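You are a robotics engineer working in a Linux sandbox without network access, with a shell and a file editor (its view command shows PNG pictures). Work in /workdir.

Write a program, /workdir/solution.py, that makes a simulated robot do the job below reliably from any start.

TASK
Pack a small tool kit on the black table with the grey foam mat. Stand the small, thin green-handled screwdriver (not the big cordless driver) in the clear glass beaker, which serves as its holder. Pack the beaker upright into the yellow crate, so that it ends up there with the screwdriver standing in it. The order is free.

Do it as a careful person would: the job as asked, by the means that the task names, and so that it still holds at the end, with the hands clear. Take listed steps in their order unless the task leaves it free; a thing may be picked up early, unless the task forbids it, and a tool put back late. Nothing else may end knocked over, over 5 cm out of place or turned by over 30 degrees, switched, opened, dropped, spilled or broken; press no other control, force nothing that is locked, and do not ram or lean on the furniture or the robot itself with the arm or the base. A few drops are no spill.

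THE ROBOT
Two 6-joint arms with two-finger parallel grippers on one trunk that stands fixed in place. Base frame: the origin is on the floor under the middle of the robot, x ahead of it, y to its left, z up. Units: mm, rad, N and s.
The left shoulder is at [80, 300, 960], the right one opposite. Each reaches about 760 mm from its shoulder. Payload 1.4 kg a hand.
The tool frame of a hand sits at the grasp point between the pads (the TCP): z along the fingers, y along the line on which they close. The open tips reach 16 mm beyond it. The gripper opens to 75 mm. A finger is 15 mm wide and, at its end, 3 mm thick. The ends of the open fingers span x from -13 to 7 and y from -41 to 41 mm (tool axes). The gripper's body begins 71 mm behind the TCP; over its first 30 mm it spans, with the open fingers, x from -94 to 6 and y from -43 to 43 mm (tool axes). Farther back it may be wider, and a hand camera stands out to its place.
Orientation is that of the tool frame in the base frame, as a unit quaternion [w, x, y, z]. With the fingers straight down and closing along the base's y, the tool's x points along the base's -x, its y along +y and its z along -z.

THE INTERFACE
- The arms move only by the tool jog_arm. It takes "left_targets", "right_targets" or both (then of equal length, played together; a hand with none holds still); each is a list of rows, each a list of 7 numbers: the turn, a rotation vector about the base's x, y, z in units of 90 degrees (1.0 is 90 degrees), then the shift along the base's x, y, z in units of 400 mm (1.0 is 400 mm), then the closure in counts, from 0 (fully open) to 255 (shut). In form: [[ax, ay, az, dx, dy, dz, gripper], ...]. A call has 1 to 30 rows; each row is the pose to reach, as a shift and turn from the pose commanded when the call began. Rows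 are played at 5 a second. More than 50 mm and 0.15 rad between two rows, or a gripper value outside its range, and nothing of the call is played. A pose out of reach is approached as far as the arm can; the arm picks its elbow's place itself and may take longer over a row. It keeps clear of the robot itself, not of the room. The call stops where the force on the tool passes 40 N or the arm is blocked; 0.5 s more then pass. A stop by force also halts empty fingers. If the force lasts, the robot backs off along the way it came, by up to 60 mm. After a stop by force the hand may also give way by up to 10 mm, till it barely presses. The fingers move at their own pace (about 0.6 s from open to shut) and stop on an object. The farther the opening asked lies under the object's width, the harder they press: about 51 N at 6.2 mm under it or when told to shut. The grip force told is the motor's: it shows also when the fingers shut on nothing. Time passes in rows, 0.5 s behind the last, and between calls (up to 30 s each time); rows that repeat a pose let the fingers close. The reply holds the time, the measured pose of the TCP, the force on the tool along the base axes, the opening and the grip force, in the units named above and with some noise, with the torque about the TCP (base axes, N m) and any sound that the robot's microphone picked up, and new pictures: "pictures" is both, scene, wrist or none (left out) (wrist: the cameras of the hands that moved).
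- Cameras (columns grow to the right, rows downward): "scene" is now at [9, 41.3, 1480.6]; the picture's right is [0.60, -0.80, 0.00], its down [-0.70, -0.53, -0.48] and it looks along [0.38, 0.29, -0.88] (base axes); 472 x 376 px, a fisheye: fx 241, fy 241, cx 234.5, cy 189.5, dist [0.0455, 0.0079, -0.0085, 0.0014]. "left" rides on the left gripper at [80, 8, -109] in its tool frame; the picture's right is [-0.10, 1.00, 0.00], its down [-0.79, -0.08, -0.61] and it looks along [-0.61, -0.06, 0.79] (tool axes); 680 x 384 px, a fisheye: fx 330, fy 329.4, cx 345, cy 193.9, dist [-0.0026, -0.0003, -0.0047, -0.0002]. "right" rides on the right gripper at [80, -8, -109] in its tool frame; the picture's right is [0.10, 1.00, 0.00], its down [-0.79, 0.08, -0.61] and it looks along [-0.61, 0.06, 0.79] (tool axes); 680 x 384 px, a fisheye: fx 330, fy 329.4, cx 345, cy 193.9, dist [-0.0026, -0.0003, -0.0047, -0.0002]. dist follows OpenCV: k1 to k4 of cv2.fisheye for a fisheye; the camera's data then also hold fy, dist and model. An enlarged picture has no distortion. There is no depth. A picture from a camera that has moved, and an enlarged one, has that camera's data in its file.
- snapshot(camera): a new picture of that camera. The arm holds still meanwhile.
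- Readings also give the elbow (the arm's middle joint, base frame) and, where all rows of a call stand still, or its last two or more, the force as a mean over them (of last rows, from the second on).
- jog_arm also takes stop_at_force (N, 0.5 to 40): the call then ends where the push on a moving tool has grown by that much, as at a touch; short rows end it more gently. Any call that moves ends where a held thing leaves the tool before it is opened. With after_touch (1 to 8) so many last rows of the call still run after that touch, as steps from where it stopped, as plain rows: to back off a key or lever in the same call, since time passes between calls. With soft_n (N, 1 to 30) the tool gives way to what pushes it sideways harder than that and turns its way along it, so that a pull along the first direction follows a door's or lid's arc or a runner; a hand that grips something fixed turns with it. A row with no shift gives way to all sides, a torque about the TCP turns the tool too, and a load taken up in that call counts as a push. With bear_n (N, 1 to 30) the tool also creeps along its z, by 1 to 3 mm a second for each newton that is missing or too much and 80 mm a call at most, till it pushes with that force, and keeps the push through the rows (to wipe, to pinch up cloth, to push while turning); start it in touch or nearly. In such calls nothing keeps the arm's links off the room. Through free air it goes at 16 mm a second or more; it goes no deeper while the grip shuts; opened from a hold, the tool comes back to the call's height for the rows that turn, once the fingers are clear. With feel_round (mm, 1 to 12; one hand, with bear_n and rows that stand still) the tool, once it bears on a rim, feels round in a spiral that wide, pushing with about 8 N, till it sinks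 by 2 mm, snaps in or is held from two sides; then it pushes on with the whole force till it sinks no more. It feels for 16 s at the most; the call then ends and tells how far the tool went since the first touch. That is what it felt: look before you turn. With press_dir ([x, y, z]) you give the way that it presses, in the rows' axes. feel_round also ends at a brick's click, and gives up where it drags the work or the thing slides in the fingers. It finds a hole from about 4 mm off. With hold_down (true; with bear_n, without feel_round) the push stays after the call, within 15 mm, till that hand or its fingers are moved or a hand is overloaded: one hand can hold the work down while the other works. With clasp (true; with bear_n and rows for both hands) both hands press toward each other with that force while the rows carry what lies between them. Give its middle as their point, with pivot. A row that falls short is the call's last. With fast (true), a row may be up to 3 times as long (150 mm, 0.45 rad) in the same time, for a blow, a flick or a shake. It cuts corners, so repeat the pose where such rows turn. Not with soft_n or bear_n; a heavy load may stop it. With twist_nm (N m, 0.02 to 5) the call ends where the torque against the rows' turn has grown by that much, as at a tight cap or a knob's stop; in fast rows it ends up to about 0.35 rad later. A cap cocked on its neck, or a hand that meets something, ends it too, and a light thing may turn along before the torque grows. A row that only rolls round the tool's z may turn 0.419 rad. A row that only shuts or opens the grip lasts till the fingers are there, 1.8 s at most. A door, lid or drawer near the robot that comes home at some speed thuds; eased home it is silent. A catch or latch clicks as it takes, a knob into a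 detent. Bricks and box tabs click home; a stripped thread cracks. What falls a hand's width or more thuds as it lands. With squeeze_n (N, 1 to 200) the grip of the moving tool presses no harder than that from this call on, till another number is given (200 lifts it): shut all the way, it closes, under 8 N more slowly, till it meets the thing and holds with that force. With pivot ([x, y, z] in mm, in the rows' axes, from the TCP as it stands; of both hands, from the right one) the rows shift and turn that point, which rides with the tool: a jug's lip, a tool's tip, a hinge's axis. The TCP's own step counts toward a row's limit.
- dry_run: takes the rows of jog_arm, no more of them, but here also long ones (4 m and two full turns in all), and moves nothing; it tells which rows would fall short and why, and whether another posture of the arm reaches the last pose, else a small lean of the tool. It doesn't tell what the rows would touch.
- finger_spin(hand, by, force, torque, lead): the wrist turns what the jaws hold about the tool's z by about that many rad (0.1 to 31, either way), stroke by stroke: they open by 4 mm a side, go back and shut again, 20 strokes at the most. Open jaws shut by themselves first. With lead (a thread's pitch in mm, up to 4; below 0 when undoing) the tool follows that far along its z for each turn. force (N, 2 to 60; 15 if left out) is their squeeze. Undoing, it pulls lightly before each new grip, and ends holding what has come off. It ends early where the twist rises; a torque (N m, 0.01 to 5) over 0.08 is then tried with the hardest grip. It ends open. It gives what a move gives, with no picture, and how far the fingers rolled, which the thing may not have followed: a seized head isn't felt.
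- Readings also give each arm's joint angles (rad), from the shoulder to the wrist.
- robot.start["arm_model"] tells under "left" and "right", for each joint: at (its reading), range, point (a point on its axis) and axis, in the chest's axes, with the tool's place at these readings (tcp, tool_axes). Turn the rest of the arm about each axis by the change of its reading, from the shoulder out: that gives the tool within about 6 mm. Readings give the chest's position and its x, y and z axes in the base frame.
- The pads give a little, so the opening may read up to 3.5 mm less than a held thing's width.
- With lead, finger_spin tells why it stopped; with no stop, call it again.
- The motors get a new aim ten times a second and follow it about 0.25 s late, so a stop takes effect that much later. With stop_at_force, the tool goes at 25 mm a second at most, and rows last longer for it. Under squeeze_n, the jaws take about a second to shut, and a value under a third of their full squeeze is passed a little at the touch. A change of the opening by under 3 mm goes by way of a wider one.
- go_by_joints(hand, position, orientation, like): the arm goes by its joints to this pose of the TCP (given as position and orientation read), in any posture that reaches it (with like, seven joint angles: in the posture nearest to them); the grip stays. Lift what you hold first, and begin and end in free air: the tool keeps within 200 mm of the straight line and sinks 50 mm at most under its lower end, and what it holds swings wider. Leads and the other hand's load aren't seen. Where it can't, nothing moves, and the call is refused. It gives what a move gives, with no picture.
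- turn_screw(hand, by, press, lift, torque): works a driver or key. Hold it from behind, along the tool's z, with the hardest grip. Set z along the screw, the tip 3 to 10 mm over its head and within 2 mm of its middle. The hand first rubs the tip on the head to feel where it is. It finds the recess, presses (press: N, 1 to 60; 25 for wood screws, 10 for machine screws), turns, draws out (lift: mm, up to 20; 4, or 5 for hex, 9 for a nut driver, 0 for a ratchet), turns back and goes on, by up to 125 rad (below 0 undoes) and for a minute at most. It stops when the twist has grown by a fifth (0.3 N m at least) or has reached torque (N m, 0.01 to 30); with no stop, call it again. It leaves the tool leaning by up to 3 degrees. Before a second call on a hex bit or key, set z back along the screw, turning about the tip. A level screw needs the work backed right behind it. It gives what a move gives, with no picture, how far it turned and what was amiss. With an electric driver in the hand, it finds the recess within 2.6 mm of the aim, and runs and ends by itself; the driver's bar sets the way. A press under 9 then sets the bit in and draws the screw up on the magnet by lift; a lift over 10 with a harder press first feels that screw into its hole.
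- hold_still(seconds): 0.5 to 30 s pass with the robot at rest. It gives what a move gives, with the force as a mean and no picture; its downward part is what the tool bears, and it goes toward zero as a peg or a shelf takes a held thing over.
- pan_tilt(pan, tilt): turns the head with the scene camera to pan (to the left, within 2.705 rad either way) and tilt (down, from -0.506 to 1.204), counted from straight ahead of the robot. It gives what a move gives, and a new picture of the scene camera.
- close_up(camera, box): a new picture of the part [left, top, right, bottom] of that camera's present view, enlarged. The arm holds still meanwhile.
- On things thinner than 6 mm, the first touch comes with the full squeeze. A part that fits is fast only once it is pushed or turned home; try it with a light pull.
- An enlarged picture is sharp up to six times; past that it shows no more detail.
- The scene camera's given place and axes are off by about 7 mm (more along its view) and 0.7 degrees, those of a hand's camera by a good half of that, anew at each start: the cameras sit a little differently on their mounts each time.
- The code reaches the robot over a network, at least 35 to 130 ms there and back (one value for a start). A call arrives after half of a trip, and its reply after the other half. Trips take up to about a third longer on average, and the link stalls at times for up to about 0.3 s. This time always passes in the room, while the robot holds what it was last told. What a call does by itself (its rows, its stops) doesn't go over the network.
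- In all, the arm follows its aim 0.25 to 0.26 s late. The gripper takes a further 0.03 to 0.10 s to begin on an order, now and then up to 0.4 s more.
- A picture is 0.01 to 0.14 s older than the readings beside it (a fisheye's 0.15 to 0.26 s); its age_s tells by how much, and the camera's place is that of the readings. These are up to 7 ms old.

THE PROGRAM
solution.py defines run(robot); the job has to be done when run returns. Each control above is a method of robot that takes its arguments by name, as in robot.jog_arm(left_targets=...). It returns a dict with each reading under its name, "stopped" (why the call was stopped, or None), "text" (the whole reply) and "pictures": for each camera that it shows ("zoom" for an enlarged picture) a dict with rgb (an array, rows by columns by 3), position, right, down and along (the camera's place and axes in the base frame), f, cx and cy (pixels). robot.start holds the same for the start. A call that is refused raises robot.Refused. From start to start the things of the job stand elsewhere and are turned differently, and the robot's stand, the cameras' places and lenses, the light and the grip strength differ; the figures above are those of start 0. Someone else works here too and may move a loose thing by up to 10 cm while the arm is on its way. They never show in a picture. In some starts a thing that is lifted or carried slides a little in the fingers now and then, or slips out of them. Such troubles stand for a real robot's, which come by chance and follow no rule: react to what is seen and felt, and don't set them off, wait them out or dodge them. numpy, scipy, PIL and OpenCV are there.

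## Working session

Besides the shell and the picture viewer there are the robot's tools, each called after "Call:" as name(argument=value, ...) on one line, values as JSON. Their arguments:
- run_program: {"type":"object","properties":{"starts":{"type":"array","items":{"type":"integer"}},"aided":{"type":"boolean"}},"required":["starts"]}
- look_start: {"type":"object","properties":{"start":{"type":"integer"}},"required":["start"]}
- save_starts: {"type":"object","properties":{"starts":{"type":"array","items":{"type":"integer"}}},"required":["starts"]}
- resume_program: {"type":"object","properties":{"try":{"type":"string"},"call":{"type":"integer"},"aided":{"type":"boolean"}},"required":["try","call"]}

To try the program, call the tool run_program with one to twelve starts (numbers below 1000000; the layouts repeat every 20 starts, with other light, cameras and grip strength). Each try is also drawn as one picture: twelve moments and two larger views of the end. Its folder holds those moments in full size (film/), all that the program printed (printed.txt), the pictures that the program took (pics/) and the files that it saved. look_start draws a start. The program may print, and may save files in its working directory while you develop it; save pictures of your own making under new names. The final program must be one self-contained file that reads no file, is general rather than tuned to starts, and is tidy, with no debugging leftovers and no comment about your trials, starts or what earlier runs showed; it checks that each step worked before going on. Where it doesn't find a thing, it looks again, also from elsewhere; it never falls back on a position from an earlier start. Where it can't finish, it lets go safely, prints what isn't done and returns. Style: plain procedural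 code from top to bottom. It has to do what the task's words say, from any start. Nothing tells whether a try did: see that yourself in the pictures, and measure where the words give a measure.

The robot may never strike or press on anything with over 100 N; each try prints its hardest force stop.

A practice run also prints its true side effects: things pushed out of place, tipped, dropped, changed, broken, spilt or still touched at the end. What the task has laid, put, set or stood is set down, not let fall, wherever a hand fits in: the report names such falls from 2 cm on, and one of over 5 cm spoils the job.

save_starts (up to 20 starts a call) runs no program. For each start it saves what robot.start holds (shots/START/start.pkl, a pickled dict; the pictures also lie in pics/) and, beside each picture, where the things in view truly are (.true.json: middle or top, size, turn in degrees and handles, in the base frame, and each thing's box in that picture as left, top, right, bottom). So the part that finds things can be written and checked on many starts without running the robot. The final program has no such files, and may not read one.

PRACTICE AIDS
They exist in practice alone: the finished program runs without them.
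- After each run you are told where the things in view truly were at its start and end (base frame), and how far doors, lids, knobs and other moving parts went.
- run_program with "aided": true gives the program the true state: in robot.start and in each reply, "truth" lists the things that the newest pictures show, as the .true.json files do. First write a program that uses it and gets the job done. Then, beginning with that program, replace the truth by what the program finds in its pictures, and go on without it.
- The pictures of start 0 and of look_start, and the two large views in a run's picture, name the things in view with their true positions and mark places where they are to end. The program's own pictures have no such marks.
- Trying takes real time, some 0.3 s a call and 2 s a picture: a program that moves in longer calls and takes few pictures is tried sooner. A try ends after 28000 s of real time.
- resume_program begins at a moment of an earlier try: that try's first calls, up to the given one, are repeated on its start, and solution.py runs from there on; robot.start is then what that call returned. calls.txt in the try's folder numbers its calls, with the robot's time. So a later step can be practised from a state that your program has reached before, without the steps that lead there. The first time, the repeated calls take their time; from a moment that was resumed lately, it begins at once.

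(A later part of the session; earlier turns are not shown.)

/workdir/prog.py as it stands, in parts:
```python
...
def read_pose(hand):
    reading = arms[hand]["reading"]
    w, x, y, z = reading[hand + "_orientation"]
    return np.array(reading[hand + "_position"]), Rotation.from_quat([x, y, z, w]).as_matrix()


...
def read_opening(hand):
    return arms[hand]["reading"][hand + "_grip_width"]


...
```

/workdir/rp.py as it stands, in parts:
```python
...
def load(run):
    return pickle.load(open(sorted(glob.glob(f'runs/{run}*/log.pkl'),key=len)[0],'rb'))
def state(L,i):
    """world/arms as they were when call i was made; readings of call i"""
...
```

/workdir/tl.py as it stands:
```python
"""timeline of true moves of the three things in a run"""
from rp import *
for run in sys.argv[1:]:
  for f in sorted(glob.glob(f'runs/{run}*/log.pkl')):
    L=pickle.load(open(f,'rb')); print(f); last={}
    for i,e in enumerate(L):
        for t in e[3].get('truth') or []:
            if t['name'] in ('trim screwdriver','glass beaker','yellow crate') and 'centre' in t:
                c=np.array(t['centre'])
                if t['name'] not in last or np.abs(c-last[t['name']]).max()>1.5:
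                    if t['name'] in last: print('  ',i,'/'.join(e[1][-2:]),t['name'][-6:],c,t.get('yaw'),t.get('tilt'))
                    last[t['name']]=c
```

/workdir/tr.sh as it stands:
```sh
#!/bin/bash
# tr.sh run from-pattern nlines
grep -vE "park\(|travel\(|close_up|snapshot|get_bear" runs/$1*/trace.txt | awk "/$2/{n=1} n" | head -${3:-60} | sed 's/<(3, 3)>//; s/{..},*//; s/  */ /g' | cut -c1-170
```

Call:
run_program(starts=[16,17,19,101,102,104,105,106,107,109,113,118], aided=true)

```text
start 16: the program ran to its end; ended at 149 s after 97 calls; force stops 0; side effects: none; picture: runs/012_start16/film.png
truly, at the start (base frame, mm): trim screwdriver middle [661.0, 225.0, 894.0], turned 164.0 degrees; glass beaker middle [603.0, -16.0, 925.0], turned -8.0 degrees; yellow crate top [610.0, 110.0, 892.0], turned 180.0 degrees; red tag middle [504.0, -170.0, 881.0], its own corners [[546.0, -145.0, 880.0], [461.0, -145.0, 880.0], [461.0, -195.0, 880.0], [546.0, -195.0, 880.0]], 100% lying open; square sensor board middle [570.0, 290.0, 890.0], turned 180.0 degrees; video transmitter board middle [622.0, 281.0, 890.0], turned -100.0 degrees; cordless driver middle [589.0, -168.0, 908.0], turned 4.0 degrees; yellow crate middle [610.0, 110.0, 923.0], turned 180.0 degrees; medium heat sink middle [706.0, 275.0, 892.0], turned 165.0 degrees; driver chuck middle [650.0, -111.0, 908.0], turned to 0.0 degrees (shut 0.0, open 360.0); foam insert middle [634.0, 527.0, 910.0], turned -168.0 degrees; open foam box middle [206.0, 578.0, 926.0], turned -179.0 degrees; large motor middle [739.0, -208.0, 919.0], turned -150.0 degrees; tied wire coil middle [775.0, 323.0, 894.0], turned -100.0 degrees; hardware bag middle [772.0, 228.0, 897.0], turned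 -177.0 degrees; long camera bracket middle [738.0, 133.0, 901.0], turned -130.0 degrees
truly, at the end (base frame, mm): trim screwdriver middle [611.0, 109.0, 939.0], turned 148.0 degrees; glass beaker middle [610.0, 109.0, 930.0], turned -22.0 degrees; open foam box middle [206.0, 578.0, 926.0], turned -179.0 degrees; open sleeve box middle [85.0, 557.0, 924.0], turned -148.0 degrees; red tag middle [504.0, -170.0, 881.0], its own corners [[546.0, -145.0, 880.0], [461.0, -145.0, 880.0], [461.0, -195.0, 880.0], [546.0, -195.0, 880.0]], 100% lying open; square sensor board middle [570.0, 290.0, 890.0], turned -180.0 degrees; cordless driver middle [589.0, -168.0, 908.0], turned 4.0 degrees; video transmitter board middle [622.0, 281.0, 890.0], turned -100.0 degrees
truly, parts that move: driver chuck turns from 0 (shut) to 360 (open) degrees: 0 at the start, 0 to 0 on the way, -0 at the end; driver trigger slides from 0 (shut) to 6 (open) mm: -0 at the start, -0 to -0 on the way, -0 at the end
Done: the beaker is upright in the crate, and the screwdriver stands in it.

start 17: the program ran to its end; ended at 153 s after 99 calls; force stops 0; side effects: none; picture: runs/012_start17/film.png
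truly, at the start (base frame, mm): trim screwdriver middle [661.0, 275.0, 894.0], turned 164.0 degrees; glass beaker middle [633.0, 10.0, 925.0], turned -176.0 degrees; yellow crate top [610.0, 160.0, 892.0], turned 180.0 degrees; square sensor board middle [570.0, 340.0, 890.0], turned 180.0 degrees; red tag middle [504.0, -120.0, 881.0], its own corners [[546.0, -95.0, 880.0], [461.0, -95.0, 880.0], [461.0, -145.0, 880.0], [546.0, -145.0, 880.0]], 100% lying open; video transmitter board middle [622.0, 331.0, 890.0], turned -100.0 degrees; yellow crate middle [610.0, 160.0, 923.0], turned 180.0 degrees; cordless driver middle [589.0, -118.0, 908.0], turned 4.0 degrees; medium heat sink middle [706.0, 325.0, 892.0], turned 165.0 degrees; driver chuck middle [650.0, -61.0, 908.0], turned to 0.0 degrees (shut 0.0, open 360.0); long camera bracket middle [738.0, 183.0, 901.0], turned -130.0 degrees; foam insert middle [634.0, 577.0, 910.0], turned -168.0 degrees; large motor middle [739.0, -158.0, 919.0], turned -150.0 degrees; long heat sink middle [696.0, 80.0, 892.0], turned -120.0 degrees; hardware bag middle [772.0, 278.0, 897.0], turned -177.0 degrees; open foam box middle [206.0, 628.0, 926.0], turned -179.0 degrees
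truly, at the end (base frame, mm): trim screwdriver middle [631.0, 153.0, 939.0], turned 178.0 degrees; glass beaker middle [631.0, 154.0, 930.0], turned -153.0 degrees; open foam box middle [206.0, 628.0, 926.0], turned -179.0 degrees; open sleeve box middle [85.0, 607.0, 924.0], turned -148.0 degrees; red tag middle [504.0, -120.0, 881.0], its own corners [[546.0, -95.0, 880.0], [461.0, -95.0, 880.0], [461.0, -145.0, 880.0], [546.0, -145.0, 880.0]], 100% lying open; square sensor board middle [570.0, 340.0, 890.0], turned 180.0 degrees; video transmitter board middle [622.0, 331.0, 890.0], turned -100.0 degrees; cordless driver middle [589.0, -118.0, 908.0], turned 4.0 degrees; yellow crate middle [610.0, 160.0, 923.0], turned -180.0 degrees
truly, parts that move: driver chuck turns from 0 (shut) to 360 (open) degrees: 0 at the start, 0 to 0 on the way, -0 at the end; driver trigger slides from 0 (shut) to 6 (open) mm: -0 at the start, -0 to -0 on the way, -0 at the end
Done: the beaker is upright in the crate, and the screwdriver stands in it.

start 19: the program ran to its end; ended at 168 s after 108 calls; force stops 0; side effects: none; picture: runs/012_start19/film.png
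truly, at the start (base frame, mm): trim screwdriver middle [661.0, 225.0, 894.0], turned 164.0 degrees; glass beaker middle [596.0, -21.0, 925.0], turned -34.0 degrees; yellow crate top [610.0, 110.0, 892.0], turned 180.0 degrees; red tag middle [504.0, -170.0, 881.0], its own corners [[546.0, -145.0, 880.0], [461.0, -145.0, 880.0], [461.0, -195.0, 880.0], [546.0, -195.0, 880.0]], 100% lying open; square sensor board middle [570.0, 290.0, 890.0], turned 180.0 degrees; video transmitter board middle [622.0, 281.0, 890.0], turned -100.0 degrees; cordless driver middle [589.0, -168.0, 908.0], turned 4.0 degrees; yellow crate middle [610.0, 110.0, 923.0], turned 180.0 degrees; medium heat sink middle [706.0, 275.0, 892.0], turned 165.0 degrees; driver chuck middle [650.0, -111.0, 908.0], turned to 0.0 degrees (shut 0.0, open 360.0); foam insert middle [634.0, 527.0, 910.0], turned -168.0 degrees; open foam box middle [206.0, 578.0, 926.0], turned -179.0 degrees; large motor middle [739.0, -208.0, 919.0], turned -150.0 degrees; tied wire coil middle [775.0, 323.0, 894.0], turned -100.0 degrees; hardware bag middle [772.0, 228.0, 897.0], turned -177.0 degrees; long camera bracket middle [738.0, 133.0, 901.0], turned -130.0 degrees
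truly, at the end (base frame, mm): trim screwdriver middle [621.0, 104.0, 943.0], turned 152.0 degrees; glass beaker middle [612.0, 109.0, 930.0], turned -1.0 degrees; open foam box middle [206.0, 578.0, 926.0], turned -179.0 degrees; open sleeve box middle [85.0, 557.0, 924.0], turned -148.0 degrees; red tag middle [504.0, -170.0, 881.0], its own corners [[546.0, -145.0, 880.0], [461.0, -145.0, 880.0], [461.0, -195.0, 880.0], [546.0, -195.0, 880.0]], 100% lying open; square sensor board middle [570.0, 290.0, 890.0], turned -180.0 degrees; cordless driver middle [589.0, -168.0, 908.0], turned 4.0 degrees; video transmitter board middle [622.0, 281.0, 890.0], turned -100.0 degrees
truly, parts that move: driver chuck turns from 0 (shut) to 360 (open) degrees: 0 at the start, 0 to 0 on the way, 0 at the end; driver trigger slides from 0 (shut) to 6 (open) mm: -0 at the start, -0 to -0 on the way, -0 at the end
Trouble: the beaker was moved.
Done: the beaker is upright in the crate, and the screwdriver stands in it.

start 101: the program ran to its end; ended at 156 s after 98 calls; force stops 0; side effects: none; picture: runs/012_start101/film.png
truly, at the start (base frame, mm): trim screwdriver middle [661.0, 225.0, 894.0], turned 164.0 degrees; glass beaker middle [590.0, -50.0, 925.0], turned 180.0 degrees; yellow crate top [598.0, 87.0, 892.0], turned -9.0 degrees; red tag middle [504.0, -170.0, 881.0], its own corners [[546.0, -145.0, 880.0], [461.0, -145.0, 880.0], [461.0, -195.0, 880.0], [546.0, -195.0, 880.0]], 100% lying open; square sensor board middle [570.0, 290.0, 890.0], turned 180.0 degrees; video transmitter board middle [622.0, 281.0, 890.0], turned -100.0 degrees; cordless driver middle [589.0, -168.0, 908.0], turned 4.0 degrees; yellow crate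 middle [598.0, 87.0, 923.0], turned -9.0 degrees; medium heat sink middle [706.0, 275.0, 892.0], turned 165.0 degrees; driver chuck middle [650.0, -111.0, 908.0], turned to 0.0 degrees (shut 0.0, open 360.0); foam insert middle [634.0, 527.0, 910.0], turned -168.0 degrees; open foam box middle [206.0, 578.0, 926.0], turned -179.0 degrees; large motor middle [739.0, -208.0, 919.0], turned -150.0 degrees; tied wire coil middle [775.0, 323.0, 894.0], turned -100.0 degrees; hardware bag middle [772.0, 228.0, 897.0], turned -177.0 degrees; long camera bracket middle [738.0, 133.0, 901.0], turned -130.0 degrees
truly, at the end (base frame, mm): trim screwdriver middle [600.0, 82.0, 939.0], turned 158.0 degrees; glass beaker middle [601.0, 83.0, 930.0], turned 166.0 degrees; open foam box middle [206.0, 578.0, 926.0], turned -179.0 degrees; open sleeve box middle [85.0, 557.0, 924.0], turned -148.0 degrees; red tag middle [504.0, -170.0, 881.0], its own corners [[546.0, -145.0, 880.0], [461.0, -145.0, 880.0], [461.0, -195.0, 880.0], [546.0, -195.0, 880.0]], 100% lying open; square sensor board middle [570.0, 290.0, 890.0], turned 180.0 degrees; cordless driver middle [589.0, -168.0, 908.0], turned 4.0 degrees; video transmitter board middle [622.0, 281.0, 890.0], turned -100.0 degrees
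truly, parts that move: driver chuck turns from 0 (shut) to 360 (open) degrees: 0 at the start, 0 to 0 on the way, -0 at the end; driver trigger slides from 0 (shut) to 6 (open) mm: -0 at the start, -0 to -0 on the way, -0 at the end
Done: the beaker is upright in the crate, and the screwdriver stands in it.

start 102: the program ran to its end; ended at 155 s after 99 calls; force stops 0; side effects: none; picture: runs/012_start102/film.png
truly, at the start (base frame, mm): trim screwdriver middle [661.0, 225.0, 894.0], turned 164.0 degrees; glass beaker middle [603.0, -39.0, 925.0], turned 149.0 degrees; yellow crate top [610.0, 110.0, 892.0], turned 180.0 degrees; red tag middle [504.0, -170.0, 881.0], its own corners [[546.0, -145.0, 880.0], [461.0, -145.0, 880.0], [461.0, -195.0, 880.0], [546.0, -195.0, 880.0]], 100% lying open; square sensor board middle [570.0, 290.0, 890.0], turned 180.0 degrees; video transmitter board middle [622.0, 281.0, 890.0], turned -100.0 degrees; cordless driver middle [589.0, -168.0, 908.0], turned 4.0 degrees; yellow crate middle [610.0, 110.0, 923.0], turned 180.0 degrees; medium heat sink middle [706.0, 275.0, 892.0], turned 165.0 degrees; driver chuck middle [650.0, -111.0, 908.0], turned to 0.0 degrees (shut 0.0, open 360.0); foam insert middle [634.0, 527.0, 910.0], turned -168.0 degrees; large motor middle [739.0, -208.0, 919.0], turned -150.0 degrees; tied wire coil middle [775.0, 323.0, 894.0], turned -100.0 degrees; hardware bag middle [772.0, 228.0, 897.0], turned -177.0 degrees; long camera bracket middle [738.0, 133.0, 901.0], turned -130.0 degrees; long heat sink middle [696.0, 30.0, 892.0], turned -120.0 degrees
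truly, at the end (base frame, mm): trim screwdriver middle [624.0, 102.0, 943.0], turned 151.0 degrees; glass beaker middle [614.0, 107.0, 930.0], turned -178.0 degrees; open foam box middle [206.0, 578.0, 926.0], turned -179.0 degrees; open sleeve box middle [85.0, 557.0, 924.0], turned -148.0 degrees; red tag middle [504.0, -170.0, 881.0], its own corners [[546.0, -145.0, 880.0], [461.0, -145.0, 880.0], [461.0, -195.0, 880.0], [546.0, -195.0, 880.0]], 100% lying open; square sensor board middle [570.0, 290.0, 890.0], turned 180.0 degrees; cordless driver middle [589.0, -168.0, 908.0], turned 4.0 degrees; video transmitter board middle [622.0, 281.0, 890.0], turned -100.0 degrees
truly, parts that move: driver chuck turns from 0 (shut) to 360 (open) degrees: 0 at the start, 0 to 0 on the way, -0 at the end; driver trigger slides from 0 (shut) to 6 (open) mm: -0 at the start, -0 to -0 on the way, -0 at the end
Done: the beaker is upright in the crate, and the screwdriver stands in it.

start 104: the program ran to its end; ended at 150 s after 94 calls; force stops 0; side effects: none; picture: runs/012_start104/film.png
truly, at the start (base frame, mm): trim screwdriver middle [661.0, 225.0, 894.0], turned 164.0 degrees; glass beaker middle [644.0, -43.0, 925.0], turned -8.0 degrees; yellow crate top [610.0, 110.0, 892.0], turned 180.0 degrees; red tag middle [504.0, -170.0, 881.0], its own corners [[546.0, -145.0, 880.0], [461.0, -145.0, 880.0], [461.0, -195.0, 880.0], [546.0, -195.0, 880.0]], 100% lying open; square sensor board middle [570.0, 290.0, 890.0], turned 180.0 degrees; video transmitter board middle [622.0, 281.0, 890.0], turned -100.0 degrees; cordless driver middle [589.0, -168.0, 908.0], turned 4.0 degrees; yellow crate middle [610.0, 110.0, 923.0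], turned 180.0 degrees; medium heat sink middle [706.0, 275.0, 892.0], turned 165.0 degrees; driver chuck middle [650.0, -111.0, 908.0], turned to 0.0 degrees (shut 0.0, open 360.0); foam insert middle [634.0, 527.0, 910.0], turned -168.0 degrees; open foam box middle [206.0, 578.0, 926.0], turned -179.0 degrees; large motor middle [739.0, -208.0, 919.0], turned -150.0 degrees; tied wire coil middle [775.0, 323.0, 894.0], turned -100.0 degrees; hardware bag middle [772.0, 228.0, 897.0], turned -177.0 degrees; long camera bracket middle [738.0, 133.0, 901.0], turned -130.0 degrees
truly, at the end (base frame, mm): trim screwdriver middle [611.0, 107.0, 939.0], turned 157.0 degrees; glass beaker middle [611.0, 109.0, 930.0], turned 13.0 degrees; open foam box middle [206.0, 578.0, 926.0], turned -179.0 degrees; open sleeve box middle [85.0, 557.0, 924.0], turned -148.0 degrees; red tag middle [504.0, -170.0, 881.0], its own corners [[546.0, -145.0, 880.0], [461.0, -145.0, 880.0], [461.0, -195.0, 880.0], [546.0, -195.0, 880.0]], 100% lying open; square sensor board middle [570.0, 290.0, 890.0], turned -180.0 degrees; cordless driver middle [589.0, -168.0, 908.0], turned 4.0 degrees; video transmitter board middle [622.0, 281.0, 890.0], turned -100.0 degrees
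truly, parts that move: driver chuck turns from 0 (shut) to 360 (open) degrees: 0 at the start, 0 to 0 on the way, -0 at the end; driver trigger slides from 0 (shut) to 6 (open) mm: -0 at the start, -0 to -0 on the way, -0 at the end
Done: the beaker is upright in the crate, and the screwdriver stands in it.

start 105: the program ran to its end; ended at 168 s after 107 calls; force stops 0; side effects: none; picture: runs/012_start105/film.png
truly, at the start (base frame, mm): trim screwdriver middle [661.0, 225.0, 894.0], turned 164.0 degrees; glass beaker middle [631.0, -13.0, 925.0], turned -155.0 degrees; yellow crate top [610.0, 110.0, 892.0], turned 180.0 degrees; red tag middle [504.0, -170.0, 881.0], its own corners [[546.0, -145.0, 880.0], [461.0, -145.0, 880.0], [461.0, -195.0, 880.0], [546.0, -195.0, 880.0]], 100% lying open; square sensor board middle [570.0, 290.0, 890.0], turned 180.0 degrees; video transmitter board middle [622.0, 281.0, 890.0], turned -100.0 degrees; cordless driver middle [589.0, -168.0, 908.0], turned 4.0 degrees; yellow crate middle [610.0, 110.0, 923.0], turned 180.0 degrees; medium heat sink middle [706.0, 275.0, 892.0], turned 165.0 degrees; driver chuck middle [650.0, -111.0, 908.0], turned to 0.0 degrees (shut 0.0, open 360.0); foam insert middle [634.0, 527.0, 910.0], turned -168.0 degrees; open foam box middle [206.0, 578.0, 926.0], turned -179.0 degrees; large motor middle [739.0, -208.0, 919.0], turned -150.0 degrees; tied wire coil middle [775.0, 323.0, 894.0], turned -100.0 degrees; hardware bag middle [772.0, 228.0, 897.0], turned -177.0 degrees; long camera bracket middle [738.0, 133.0, 901.0], turned -130.0 degrees
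truly, at the end (base frame, mm): trim screwdriver middle [610.0, 107.0, 939.0], turned 166.0 degrees; glass beaker middle [610.0, 108.0, 930.0], turned -125.0 degrees; open foam box middle [206.0, 578.0, 926.0], turned -179.0 degrees; open sleeve box middle [85.0, 557.0, 924.0], turned -148.0 degrees; red tag middle [504.0, -170.0, 881.0], its own corners [[546.0, -145.0, 880.0], [461.0, -145.0, 880.0], [461.0, -195.0, 880.0], [546.0, -195.0, 880.0]], 100% lying open; square sensor board middle [570.0, 290.0, 890.0], turned -180.0 degrees; cordless driver middle [589.0, -168.0, 908.0], turned 4.0 degrees; video transmitter board middle [622.0, 281.0, 890.0], turned -100.0 degrees
truly, parts that move: driver chuck turns from 0 (shut) to 360 (open) degrees: 0 at the start, 0 to 0 on the way, 0 at the end; driver trigger slides from 0 (shut) to 6 (open) mm: -0 at the start, -0 to -0 on the way, -0 at the end
Trouble: the beaker was moved.
Done: the beaker is upright in the crate, and the screwdriver stands in it.

start 106: the program ran to its end; ended at 169 s after 106 calls; force stops 0; side effects: none; picture: runs/012_start106/film.png
truly, at the start (base frame, mm): trim screwdriver middle [661.0, 225.0, 894.0], turned 164.0 degrees; glass beaker middle [609.0, -31.0, 925.0], turned 120.0 degrees; yellow crate top [610.0, 110.0, 892.0], turned 180.0 degrees; red tag middle [504.0, -170.0, 881.0], its own corners [[546.0, -145.0, 880.0], [461.0, -145.0, 880.0], [461.0, -195.0, 880.0], [546.0, -195.0, 880.0]], 100% lying open; square sensor board middle [570.0, 290.0, 890.0], turned 180.0 degrees; video transmitter board middle [622.0, 281.0, 890.0], turned -100.0 degrees; cordless driver middle [589.0, -168.0, 908.0], turned 4.0 degrees; yellow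 crate middle [610.0, 110.0, 923.0], turned 180.0 degrees; medium heat sink middle [706.0, 275.0, 892.0], turned 165.0 degrees; driver chuck middle [650.0, -111.0, 908.0], turned to 0.0 degrees (shut 0.0, open 360.0); foam insert middle [634.0, 527.0, 910.0], turned -168.0 degrees; open foam box middle [206.0, 578.0, 926.0], turned -179.0 degrees; large motor middle [739.0, -208.0, 919.0], turned -150.0 degrees; tied wire coil middle [775.0, 323.0, 894.0], turned -100.0 degrees; hardware bag middle [772.0, 228.0, 897.0], turned -177.0 degrees; long camera bracket middle [738.0, 133.0, 901.0], turned -130.0 degrees
truly, at the end (base frame, mm): trim screwdriver middle [624.0, 101.0, 943.0], turned 155.0 degrees; glass beaker middle [614.0, 106.0, 930.0], turned 155.0 degrees; open foam box middle [206.0, 578.0, 926.0], turned -179.0 degrees; open sleeve box middle [85.0, 557.0, 924.0], turned -148.0 degrees; red tag middle [504.0, -170.0, 881.0], its own corners [[546.0, -145.0, 880.0], [461.0, -145.0, 880.0], [461.0, -195.0, 880.0], [546.0, -195.0, 880.0]], 100% lying open; square sensor board middle [570.0, 290.0, 890.0], turned 180.0 degrees; cordless driver middle [589.0, -168.0, 908.0], turned 4.0 degrees; video transmitter board middle [622.0, 281.0, 890.0], turned -100.0 degrees
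truly, parts that move: driver chuck turns from 0 (shut) to 360 (open) degrees: 0 at the start, 0 to 0 on the way, -0 at the end; driver trigger slides from 0 (shut) to 6 (open) mm: -0 at the start, -0 to -0 on the way, -0 at the end
Trouble: the beaker was moved.
Done: the beaker is upright in the crate, and the screwdriver stands in it.

start 107: the program ran to its end; ended at 189 s after 115 calls; force stops 0; side effects: none; picture: runs/012_start107/film.png
truly, at the start (base frame, mm): trim screwdriver middle [661.0, 225.0, 894.0], turned 164.0 degrees; glass beaker middle [600.0, -21.0, 925.0], turned -58.0 degrees; yellow crate top [610.0, 110.0, 892.0], turned 180.0 degrees; red tag middle [504.0, -170.0, 881.0], its own corners [[546.0, -145.0, 880.0], [461.0, -145.0, 880.0], [461.0, -195.0, 880.0], [546.0, -195.0, 880.0]], 100% lying open; square sensor board middle [570.0, 290.0, 890.0], turned 180.0 degrees; video transmitter board middle [622.0, 281.0, 890.0], turned -100.0 degrees; cordless driver middle [589.0, -168.0, 908.0], turned 4.0 degrees; yellow crate middle [610.0, 110.0, 923.0], turned 180.0 degrees; medium heat sink middle [706.0, 275.0, 892.0], turned 165.0 degrees; driver chuck middle [650.0, -111.0, 908.0], turned to 0.0 degrees (shut 0.0, open 360.0); foam insert middle [634.0, 527.0, 910.0], turned -168.0 degrees; open foam box middle [206.0, 578.0, 926.0], turned -179.0 degrees; large motor middle [739.0, -208.0, 919.0], turned -150.0 degrees; tied wire coil middle [775.0, 323.0, 894.0], turned -100.0 degrees; hardware bag middle [772.0, 228.0, 897.0], turned -177.0 degrees; long camera bracket middle [738.0, 133.0, 901.0], turned -130.0 degrees
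truly, at the end (base frame, mm): trim screwdriver middle [620.0, 109.0, 943.0], turned 150.0 degrees; glass beaker middle [610.0, 111.0, 930.0], turned -67.0 degrees; open foam box middle [206.0, 578.0, 926.0], turned -179.0 degrees; open sleeve box middle [85.0, 557.0, 924.0], turned -148.0 degrees; red tag middle [504.0, -170.0, 881.0], its own corners [[546.0, -145.0, 880.0], [461.0, -145.0, 880.0], [461.0, -195.0, 880.0], [546.0, -195.0, 880.0]], 100% lying open; square sensor board middle [570.0, 290.0, 890.0], turned 180.0 degrees; cordless driver middle [589.0, -168.0, 908.0], turned 4.0 degrees; video transmitter board middle [622.0, 281.0, 890.0], turned -100.0 degrees
truly, parts that move: driver chuck turns from 0 (shut) to 360 (open) degrees: 0 at the start, 0 to 0 on the way, -0 at the end; driver trigger slides from 0 (shut) to 6 (open) mm: -0 at the start, -0 to -0 on the way, -0 at the end
Trouble: the beaker slipped out of the fingers.
Done: the beaker is upright in the crate, and the screwdriver stands in it.

start 109: the program ran to its end; ended at 169 s after 109 calls; force stops 0; side effects: none; picture: runs/012_start109/film.png
truly, at the start (base frame, mm): trim screwdriver middle [661.0, 275.0, 894.0], turned 164.0 degrees; glass beaker middle [614.0, 36.0, 925.0], turned 109.0 degrees; yellow crate top [610.0, 160.0, 892.0], turned 180.0 degrees; square sensor board middle [570.0, 340.0, 890.0], turned 180.0 degrees; red tag middle [504.0, -120.0, 881.0], its own corners [[546.0, -95.0, 880.0], [461.0, -95.0, 880.0], [461.0, -145.0, 880.0], [546.0, -145.0, 880.0]], 100% lying open; video transmitter board middle [622.0, 331.0, 890.0], turned -100.0 degrees; yellow crate middle [610.0, 160.0, 923.0], turned 180.0 degrees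; cordless driver middle [589.0, -118.0, 908.0], turned 4.0 degrees; medium heat sink middle [706.0, 325.0, 892.0], turned 165.0 degrees; driver chuck middle [650.0, -61.0, 908.0], turned to 0.0 degrees (shut 0.0, open 360.0); foam insert middle [634.0, 577.0, 910.0], turned -168.0 degrees; long camera bracket middle [738.0, 183.0, 901.0], turned -130.0 degrees; large motor middle [739.0, -158.0, 919.0], turned -150.0 degrees; long heat sink middle [696.0, 80.0, 892.0], turned -120.0 degrees; hardware bag middle [772.0, 278.0, 897.0], turned -177.0 degrees; short heat sink middle [736.0, 139.0, 892.0], turned -170.0 degrees
truly, at the end (base frame, mm): trim screwdriver middle [616.0, 157.0, 938.0], turned 163.0 degrees; glass beaker middle [615.0, 157.0, 930.0], turned 141.0 degrees; open foam box middle [206.0, 628.0, 926.0], turned -179.0 degrees; open sleeve box middle [85.0, 607.0, 924.0], turned -148.0 degrees; red tag middle [504.0, -120.0, 881.0], its own corners [[546.0, -95.0, 880.0], [461.0, -95.0, 880.0], [461.0, -145.0, 880.0], [546.0, -145.0, 880.0]], 100% lying open; square sensor board middle [570.0, 340.0, 890.0], turned -180.0 degrees; cordless driver middle [589.0, -118.0, 908.0], turned 4.0 degrees; video transmitter board middle [622.0, 331.0, 890.0], turned -100.0 degrees; yellow crate middle [610.0, 160.0, 923.0], turned 180.0 degrees
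truly, parts that move: driver chuck turns from 0 (shut) to 360 (open) degrees: 0 at the start, 0 to 0 on the way, -0 at the end; driver trigger slides from 0 (shut) to 6 (open) mm: -0 at the start, -0 to -0 on the way, -0 at the end
Trouble: the beaker was moved.
Done: the beaker is upright in the crate, and the screwdriver stands in it.

start 113: the program ran to its end; ended at 147 s after 94 calls; force stops 0; side effects: none; picture: runs/012_start113/film.png
truly, at the start (base frame, mm): trim screwdriver middle [661.0, 275.0, 894.0], turned 164.0 degrees; glass beaker middle [632.0, 7.0, 925.0], turned 86.0 degrees; yellow crate top [591.0, 147.0, 892.0], turned -180.0 degrees; square sensor board middle [570.0, 340.0, 890.0], turned 180.0 degrees; red tag middle [504.0, -120.0, 881.0], its own corners [[546.0, -95.0, 880.0], [461.0, -95.0, 880.0], [461.0, -145.0, 880.0], [546.0, -145.0, 880.0]], 100% lying open; video transmitter board middle [622.0, 331.0, 890.0], turned -100.0 degrees; yellow crate middle [591.0, 147.0, 923.0], turned -180.0 degrees; cordless driver middle [589.0, -118.0, 908.0], turned 4.0 degrees; medium heat sink middle [706.0, 325.0, 892.0], turned 165.0 degrees; driver chuck middle [650.0, -61.0, 908.0], turned to 0.0 degrees (shut 0.0, open 360.0); long camera bracket middle [738.0, 183.0, 901.0], turned -130.0 degrees; foam insert middle [634.0, 577.0, 910.0], turned -168.0 degrees; large motor middle [739.0, -158.0, 919.0], turned -150.0 degrees; long heat sink middle [696.0, 80.0, 892.0], turned -120.0 degrees; hardware bag middle [772.0, 278.0, 897.0], turned -177.0 degrees; open foam box middle [206.0, 628.0, 926.0], turned -179.0 degrees
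truly, at the end (base frame, mm): trim screwdriver middle [604.0, 143.0, 943.0], turned 157.0 degrees; glass beaker middle [592.0, 147.0, 930.0], turned 87.0 degrees; open foam box middle [206.0, 628.0, 926.0], turned -179.0 degrees; open sleeve box middle [85.0, 607.0, 924.0], turned -148.0 degrees; red tag middle [504.0, -120.0, 881.0], its own corners [[546.0, -95.0, 880.0], [461.0, -95.0, 880.0], [461.0, -145.0, 880.0], [546.0, -145.0, 880.0]], 100% lying open; square sensor board middle [570.0, 340.0, 890.0], turned 180.0 degrees; yellow crate middle [591.0, 147.0, 923.0], turned -180.0 degrees; video transmitter board middle [622.0, 331.0, 890.0], turned -100.0 degrees; cordless driver middle [589.0, -118.0, 908.0], turned 4.0 degrees
truly, parts that move: driver chuck turns from 0 (shut) to 360 (open) degrees: 0 at the start, 0 to 0 on the way, -0 at the end; driver trigger slides from 0 (shut) to 6 (open) mm: -0 at the start, -0 to -0 on the way, -0 at the end
Done: the beaker is upright in the crate, and the screwdriver stands in it.

start 118: the program ran to its end; ended at 139 s after 93 calls; force stops 0; side effects: none; picture: runs/012_start118/film.png
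truly, at the start (base frame, mm): trim screwdriver middle [343.0, 591.0, 894.0], turned -151.0 degrees; glass beaker middle [462.0, 354.0, 925.0], turned 145.0 degrees; square sensor board middle [234.0, 573.0, 890.0], turned -135.0 degrees; video transmitter board middle [277.0, 604.0, 890.0], turned -55.0 degrees; medium heat sink middle [341.0, 658.0, 892.0], turned -150.0 degrees; yellow crate middle [382.0, 470.0, 923.0], turned 33.0 degrees; foam insert middle [111.0, 785.0, 910.0], turned -123.0 degrees; tied wire coil middle [355.0, 741.0, 894.0], turned -55.0 degrees; hardware bag middle [420.0, 672.0, 897.0], turned -132.0 degrees; long camera bracket middle [463.0, 581.0, 901.0], turned -85.0 degrees; short heat sink middle [493.0, 548.0, 892.0], turned -125.0 degrees; short camera bracket middle [419.0, 759.0, 901.0], turned -95.0 degrees; tiny camera bracket middle [391.0, 790.0, 901.0], turned -135.0 degrees; long heat sink middle [506.0, 478.0, 892.0], turned -75.0 degrees; power board middle [221.0, 891.0, 923.0], turned -115.0 degrees; open foam box middle [-228.0, 519.0, 926.0], turned -134.0 degrees
truly, at the end (base frame, mm): trim screwdriver middle [393.0, 474.0, 943.0], turned -160.0 degrees; glass beaker middle [382.0, 469.0, 930.0], turned 129.0 degrees; yellow crate top [382.0, 470.0, 892.0], turned 33.0 degrees; square sensor board middle [234.0, 573.0, 890.0], turned -135.0 degrees; video transmitter board middle [277.0, 604.0, 890.0], turned -55.0 degrees; yellow crate middle [382.0, 470.0, 923.0], turned 33.0 degrees; medium heat sink middle [341.0, 658.0, 892.0], turned -150.0 degrees; foam insert middle [111.0, 785.0, 910.0], turned -123.0 degrees; open foam box middle [-228.0, 519.0, 926.0], turned -134.0 degrees; long camera bracket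 middle [463.0, 581.0, 901.0], turned -85.0 degrees; tied wire coil middle [355.0, 741.0, 894.0], turned -55.0 degrees; hardware bag middle [420.0, 672.0, 897.0], turned -132.0 degrees; short heat sink middle [493.0, 547.0, 892.0], turned -125.0 degrees; long heat sink middle [506.0, 478.0, 892.0], turned -75.0 degrees; open sleeve box middle [-298.0, 419.0, 924.0], turned -103.0 degrees
truly, parts that move: driver chuck turns from 0 (shut) to 360 (open) degrees: 0 at the start, 0 to 0 on the way, -0 at the end; driver trigger slides from 0 (shut) to 6 (open) mm: -0 at the start, -0 to -0 on the way, -0 at the end
Done: the beaker is upright in the crate, and the screwdriver stands in it.
```

```bash
cd /workdir && python3 tl.py 012_start107 | head -22; python3 - <<'E'
from rp import *
from prog import *
# in-hand shift of the carried thing relative to the read tool pose
for f in sorted(glob.glob('runs/01[12]_*')):
    L=load(f[5:]); s=f[5:]; ref=None
    for i,e in enumerate(L[1:-1],1):
        if e[0]!='jog_arm': continue
        h='left' if 'left_targets' in e[2] else 'right'
        held=e[5][h]['held']
        if not held: ref=None; continue
        state(L,i); p,R=read_pose(h)
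        t=[t for t in e[3]['truth'] if t['name'].endswith(held['name'])]
        if not t: continue
        c=R.T@(np.array(t[0]['centre'])-p)
        if ref is None: ref=c; s+=f" | {held['name'][0]}"
        if np.linalg.norm(c-ref)>6: s+=f" #{i}{(c-ref).round().astype(int)}t{t[0]['tilt']}"; ref=c
    print(s)
E
```

```text
runs/012_start107/log.pkl
   26 work/take_beaker beaker [601. -25. 926.] -59.0 0
   27 hover/travel beaker [610. -26. 926.] -59.0 0
   48 hover/travel beaker [ 607.  -23. 1025.] -59.0 9
   49 hover/travel beaker [ 601.  111. 1055.] -68.0 13
   52 work/set_beaker beaker [606. 111. 973.] -67.0 5
   53 set_beaker/touch_down beaker [608. 112. 932.] -67.0 0
   54 set_beaker/touch_down beaker [608. 112. 930.] -67.0 0
   56 set_beaker/let_go beaker [610. 111. 930.] -67.0 0
   73 hover/travel driver [662. 226. 984.] 163.0 29
   74 hover/travel driver [ 511.  190. 1026.] 73.0 4
   75 hover/settle driver [ 508.  191. 1019.] 73.0 4
   76 work/lay_driver driver [513. 193. 927.] 73.0 12
   77 lay_driver/touch_down driver [509. 193. 887.] 73.0 17
   79 lay_driver/let_go driver [511. 192. 886.] 73.0 30
   97 work/take_driver driver [514. 192. 886.] 74.0 30
   98 hover/travel driver [514. 190. 997.] 74.0 16
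   99 hover/travel driver [ 512.  190. 1013.] 74.0 15
   100 hover/travel driver [ 600.  111. 1050.] 95.0 88
   101 hover/settle driver [ 602.  111. 1044.] 104.0 88
   105 insert_driver/settle driver [ 606.  112. 1044.] 80.0 89
   106 work/insert_driver driver [614. 113. 973.] 149.0 84
011_start0 | b | s | s #81[ 6 -3  3]t90
011_start10 | b #44[-3 -4 -4]t16 | s | s #99[ 6 -1 -3]t89
011_start11 | b #69[ 2 -1 -6]t12 | s | s
011_start12 | b #31[13  2 10]t22 #33[-2 -4 -4]t23 | s | s #89[ 6 -6  7]t91
011_start14 | b | s | s
011_start15 | b | s #70[-6 -4 -2]t7 | s #97[ 7 -1  4]t90
011_start3 | b | s | s #90[ 3  0 -5]t90
011_start8 | b #31[ 0 -2 -6]t13 | s | s #88[ 4 -1 -7]t88
012_start101 | b #31[ 3 -5 -2]t12 | s #58[-10  -2  -3]t14 | s #84[12  3  2]t89
012_start102 | b | s #56[-2  4  5]t7 | s #85[ 0 -7  2]t89
012_start104 | b | s | s
012_start105 | b | s #66[-5 -5 -2]t4 | s #93[8 1 1]t90
012_start106 | b #42[-6 -2 -3]t15 | s #68[-5 -8 -5]t8 | s #91[7 3 1]t89
012_start107 | b | b | s | s
012_start109 | b #47[-6 -3 -1]t1 | s #68[-6 -2 -3]t3 | s #95[11 -1  8]t90
012_start113 | b | s | s
012_start118 | b | s | s
012_start16 | b | s | s
012_start17 | b | s | s
012_start19 | b | s | s #93[ 5 -2  4]t88
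```

```bash
cd /workdir && ./tr.sh 012_start107 ' #25 ' 12; python3 - <<'E'
from rp import *
L=load('012_start107'); print([l for l in L[27][3]['text'].split('\n') if not l.startswith(('right','chest','head'))])
E
cat runs/012_start107/printed.txt | tail -5; ls runs/012_start107 runs/012_start107/film
```

```text
 35.3 #25 jog l n=10 d=[2.8,1.8,-39.7] -> [599.3,-19.6,935.7] F=[-5.3, 5.2, -0.8] w=75.0 g=0.2 
 35.3 settle(,left,[0.69,1.05,0.68,0.58,2.37,0.62],2.50) => None
 37.1 #26 jog l n=3 d=[0.,0.,0.] -> [600.3,-19.4,935.8] F=[0.3, 0.4, 0.1] w=56.5 g=29.2 
 37.1 set_beaker(,left) !! the beaker slipped out of the fingers
 37.1 hover(,left,[0.42,0.61,1.49,0.,1.96,0.26]) !! the beaker slipped out of the fingers
 39.6 #27 jog l n=10 d=[-6.6,5.4,114.7] -> [595.7,-14.8,1031.4] F=[1.2, -1.0, 0.4] w=18.1 g=0.2 stopped in row 10 (left hand): the held thing left the tool; the commanded
 41.8 #28 hold_still 
 41.8 work() => False [1.7s]
 47.6 #29 jog l n=26 d=[-396.4,316.8,-31.4] -> [206.8,307.5,1004.8] F=[1.9, -1.2, 1.9] w=0.0 g=38.8 
 47.6 refind_crate() => True [606.2 111.3 878.4] -0.1
 47.6 map_table() => None edge [538.2 110.8 878.4] yaw 0 strip 90.0 sides (np.float64(-363.40757541496475), np.float64(303.02705428165575))
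 47.6 find_beaker() => [607.7,-25.2,878.4]
['time_s: 39.6', 'left_position: [608.1, -16.3, 1043.2]', 'left_orientation: [0.554, -0.153, 0.819, 0.004]', 'left_contact_force: [1.2, -1.0, 0.4]', 'left_mean force: [5.21, -5.71, 0.42]', 'left_torque: [0.09, -0.01, 0.04]', 'left_grip_width: 18.1', 'left_gripper_force: 0.2', 'left_joint angles: [0.682, 0.888, 0.0, 0.677, 0.585, 2.356, 0.609]', 'left_elbow: [234.1, 158.0, 1126.9]', "left joints allow a turn about the tool's z of: [0.349, -1.396]", 'stopped in row 10 (left hand): the held thing left the tool; the commanded pose is now the measured one']
Trouble: the beaker slipped out of the fingers.
Done: the beaker is upright in the crate, and the screwdriver stands in it.
runs/012_start107:
calls.txt
film
film.png
log.pkl
pics
printed.txt
solution.py
trace.txt

runs/012_start107/film:
00_0s.png
01_11s.png
02_21s.png
03_35s.png
04_48s.png
05_67s.png
06_82s.png
07_107s.png
08_123s.png
09_141s.png
10_171s.png
11_189s.png
```

View /workdir/runs/012_start107/film.png

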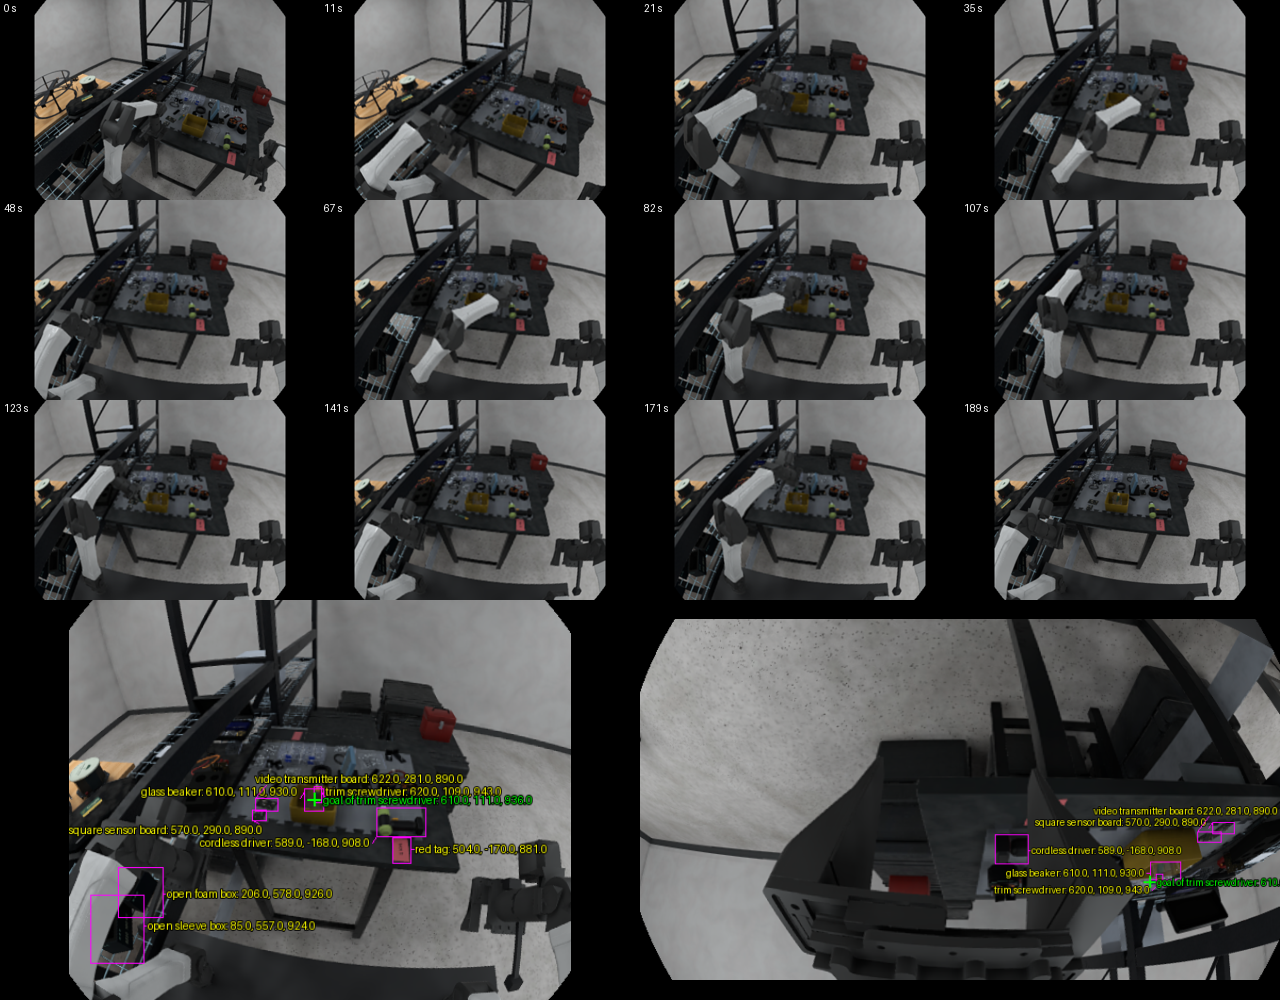

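```bash
cd /workdir && python3 - <<'E'
from rp import *
from prog import *
for f in ('010_start8','010_start13','011_start12','009_start13','009_start9'):
    L=load(f); s=f; 
    for i,e in enumerate(L[1:-1],1):
        if e[0]!='jog_arm': continue
        h='left' if 'left_targets' in e[2] else 'right'
        held=e[5][h].get('held')
        if not held or (isinstance(held,dict) and held.get('name')!='beaker'): continue
        state(L,i); p,R=read_pose(h)
        t=[t for t in e[3]['truth'] if t['name'].endswith('beaker')]
        if t: s+=f"\n   #{i} {e[1][-1]} {(R.T@(np.array(t[0]['centre'])-p)).round().astype(int)} tilt {t[0]['tilt']} foot {t[0]['foot_top_z'][0]-888:.0f} lean {np.degrees(np.arccos(-R[2,2])):.0f} w {read_opening(h)}"
    print(s)
E
```

```text
010_start8
   #56 travel [32 -3 10] tilt 17 foot 65 lean 65 w 57.4
   #57 settle [33 -2  9] tilt 8 foot 73 lean 57 w 57.4
   #58 settle [33 -1 10] tilt 8 foot 73 lean 57 w 57.4
   #59 settle [33 -1 10] tilt 8 foot 72 lean 57 w 57.4
   #61 travel [33  1  8] tilt 10 foot 67 lean 57 w 57.0
   #63 travel [31  1  8] tilt 19 foot 66 lean 66 w 57.0
   #64 settle [32  1  4] tilt 13 foot 83 lean 58 w 56.2
   #65 settle [32  2  4] tilt 12 foot 75 lean 57 w 56.2
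   #67 set_beaker [32  1  4] tilt 12 foot 1 lean 57 w 56.2
   #68 touch_down [31  1  4] tilt 15 foot 0 lean 60 w 56.2
   #69 touch_down [31  2  3] tilt 14 foot 0 lean 60 w 56.2
   #70 touch_down [31  1  2] tilt 13 foot 0 lean 61 w 56.2
010_start13
   #30 travel [41 -1 10] tilt 3 foot 66 lean 67 w 58.2
   #31 settle [39 -1 10] tilt 4 foot 89 lean 60 w 58.2
   #33 set_beaker [40  0 10] tilt 5 foot 12 lean 59 w 58.2
   #34 touch_down [38  0 10] tilt 3 foot 3 lean 62 w 58.2
   #35 touch_down [38  1 10] tilt 3 foot 3 lean 62 w 58.2
   #36 touch_down [38  0 11] tilt 2 foot 3 lean 63 w 58.2
011_start12
   #30 take_beaker [22  2  9] tilt 0 foot 5 lean 50 w 56.4
   #31 travel [35  4 19] tilt 22 foot 90 lean 60 w 56.4
   #32 travel [33  1 15] tilt 23 foot 89 lean 60 w 56.1
   #33 settle [33  0 15] tilt 23 foot 88 lean 60 w 56.1
   #35 set_beaker [32  1 14] tilt 17 foot 24 lean 54 w 56.1
   #36 touch_down [31  1 13] tilt 14 foot 0 lean 51 w 56.1
   #37 touch_down [31  2 14] tilt 14 foot 0 lean 51 w 56.1
   #38 touch_down [30  2 13] tilt 16 foot 0 lean 52 w 56.1
009_start13
009_start9
```

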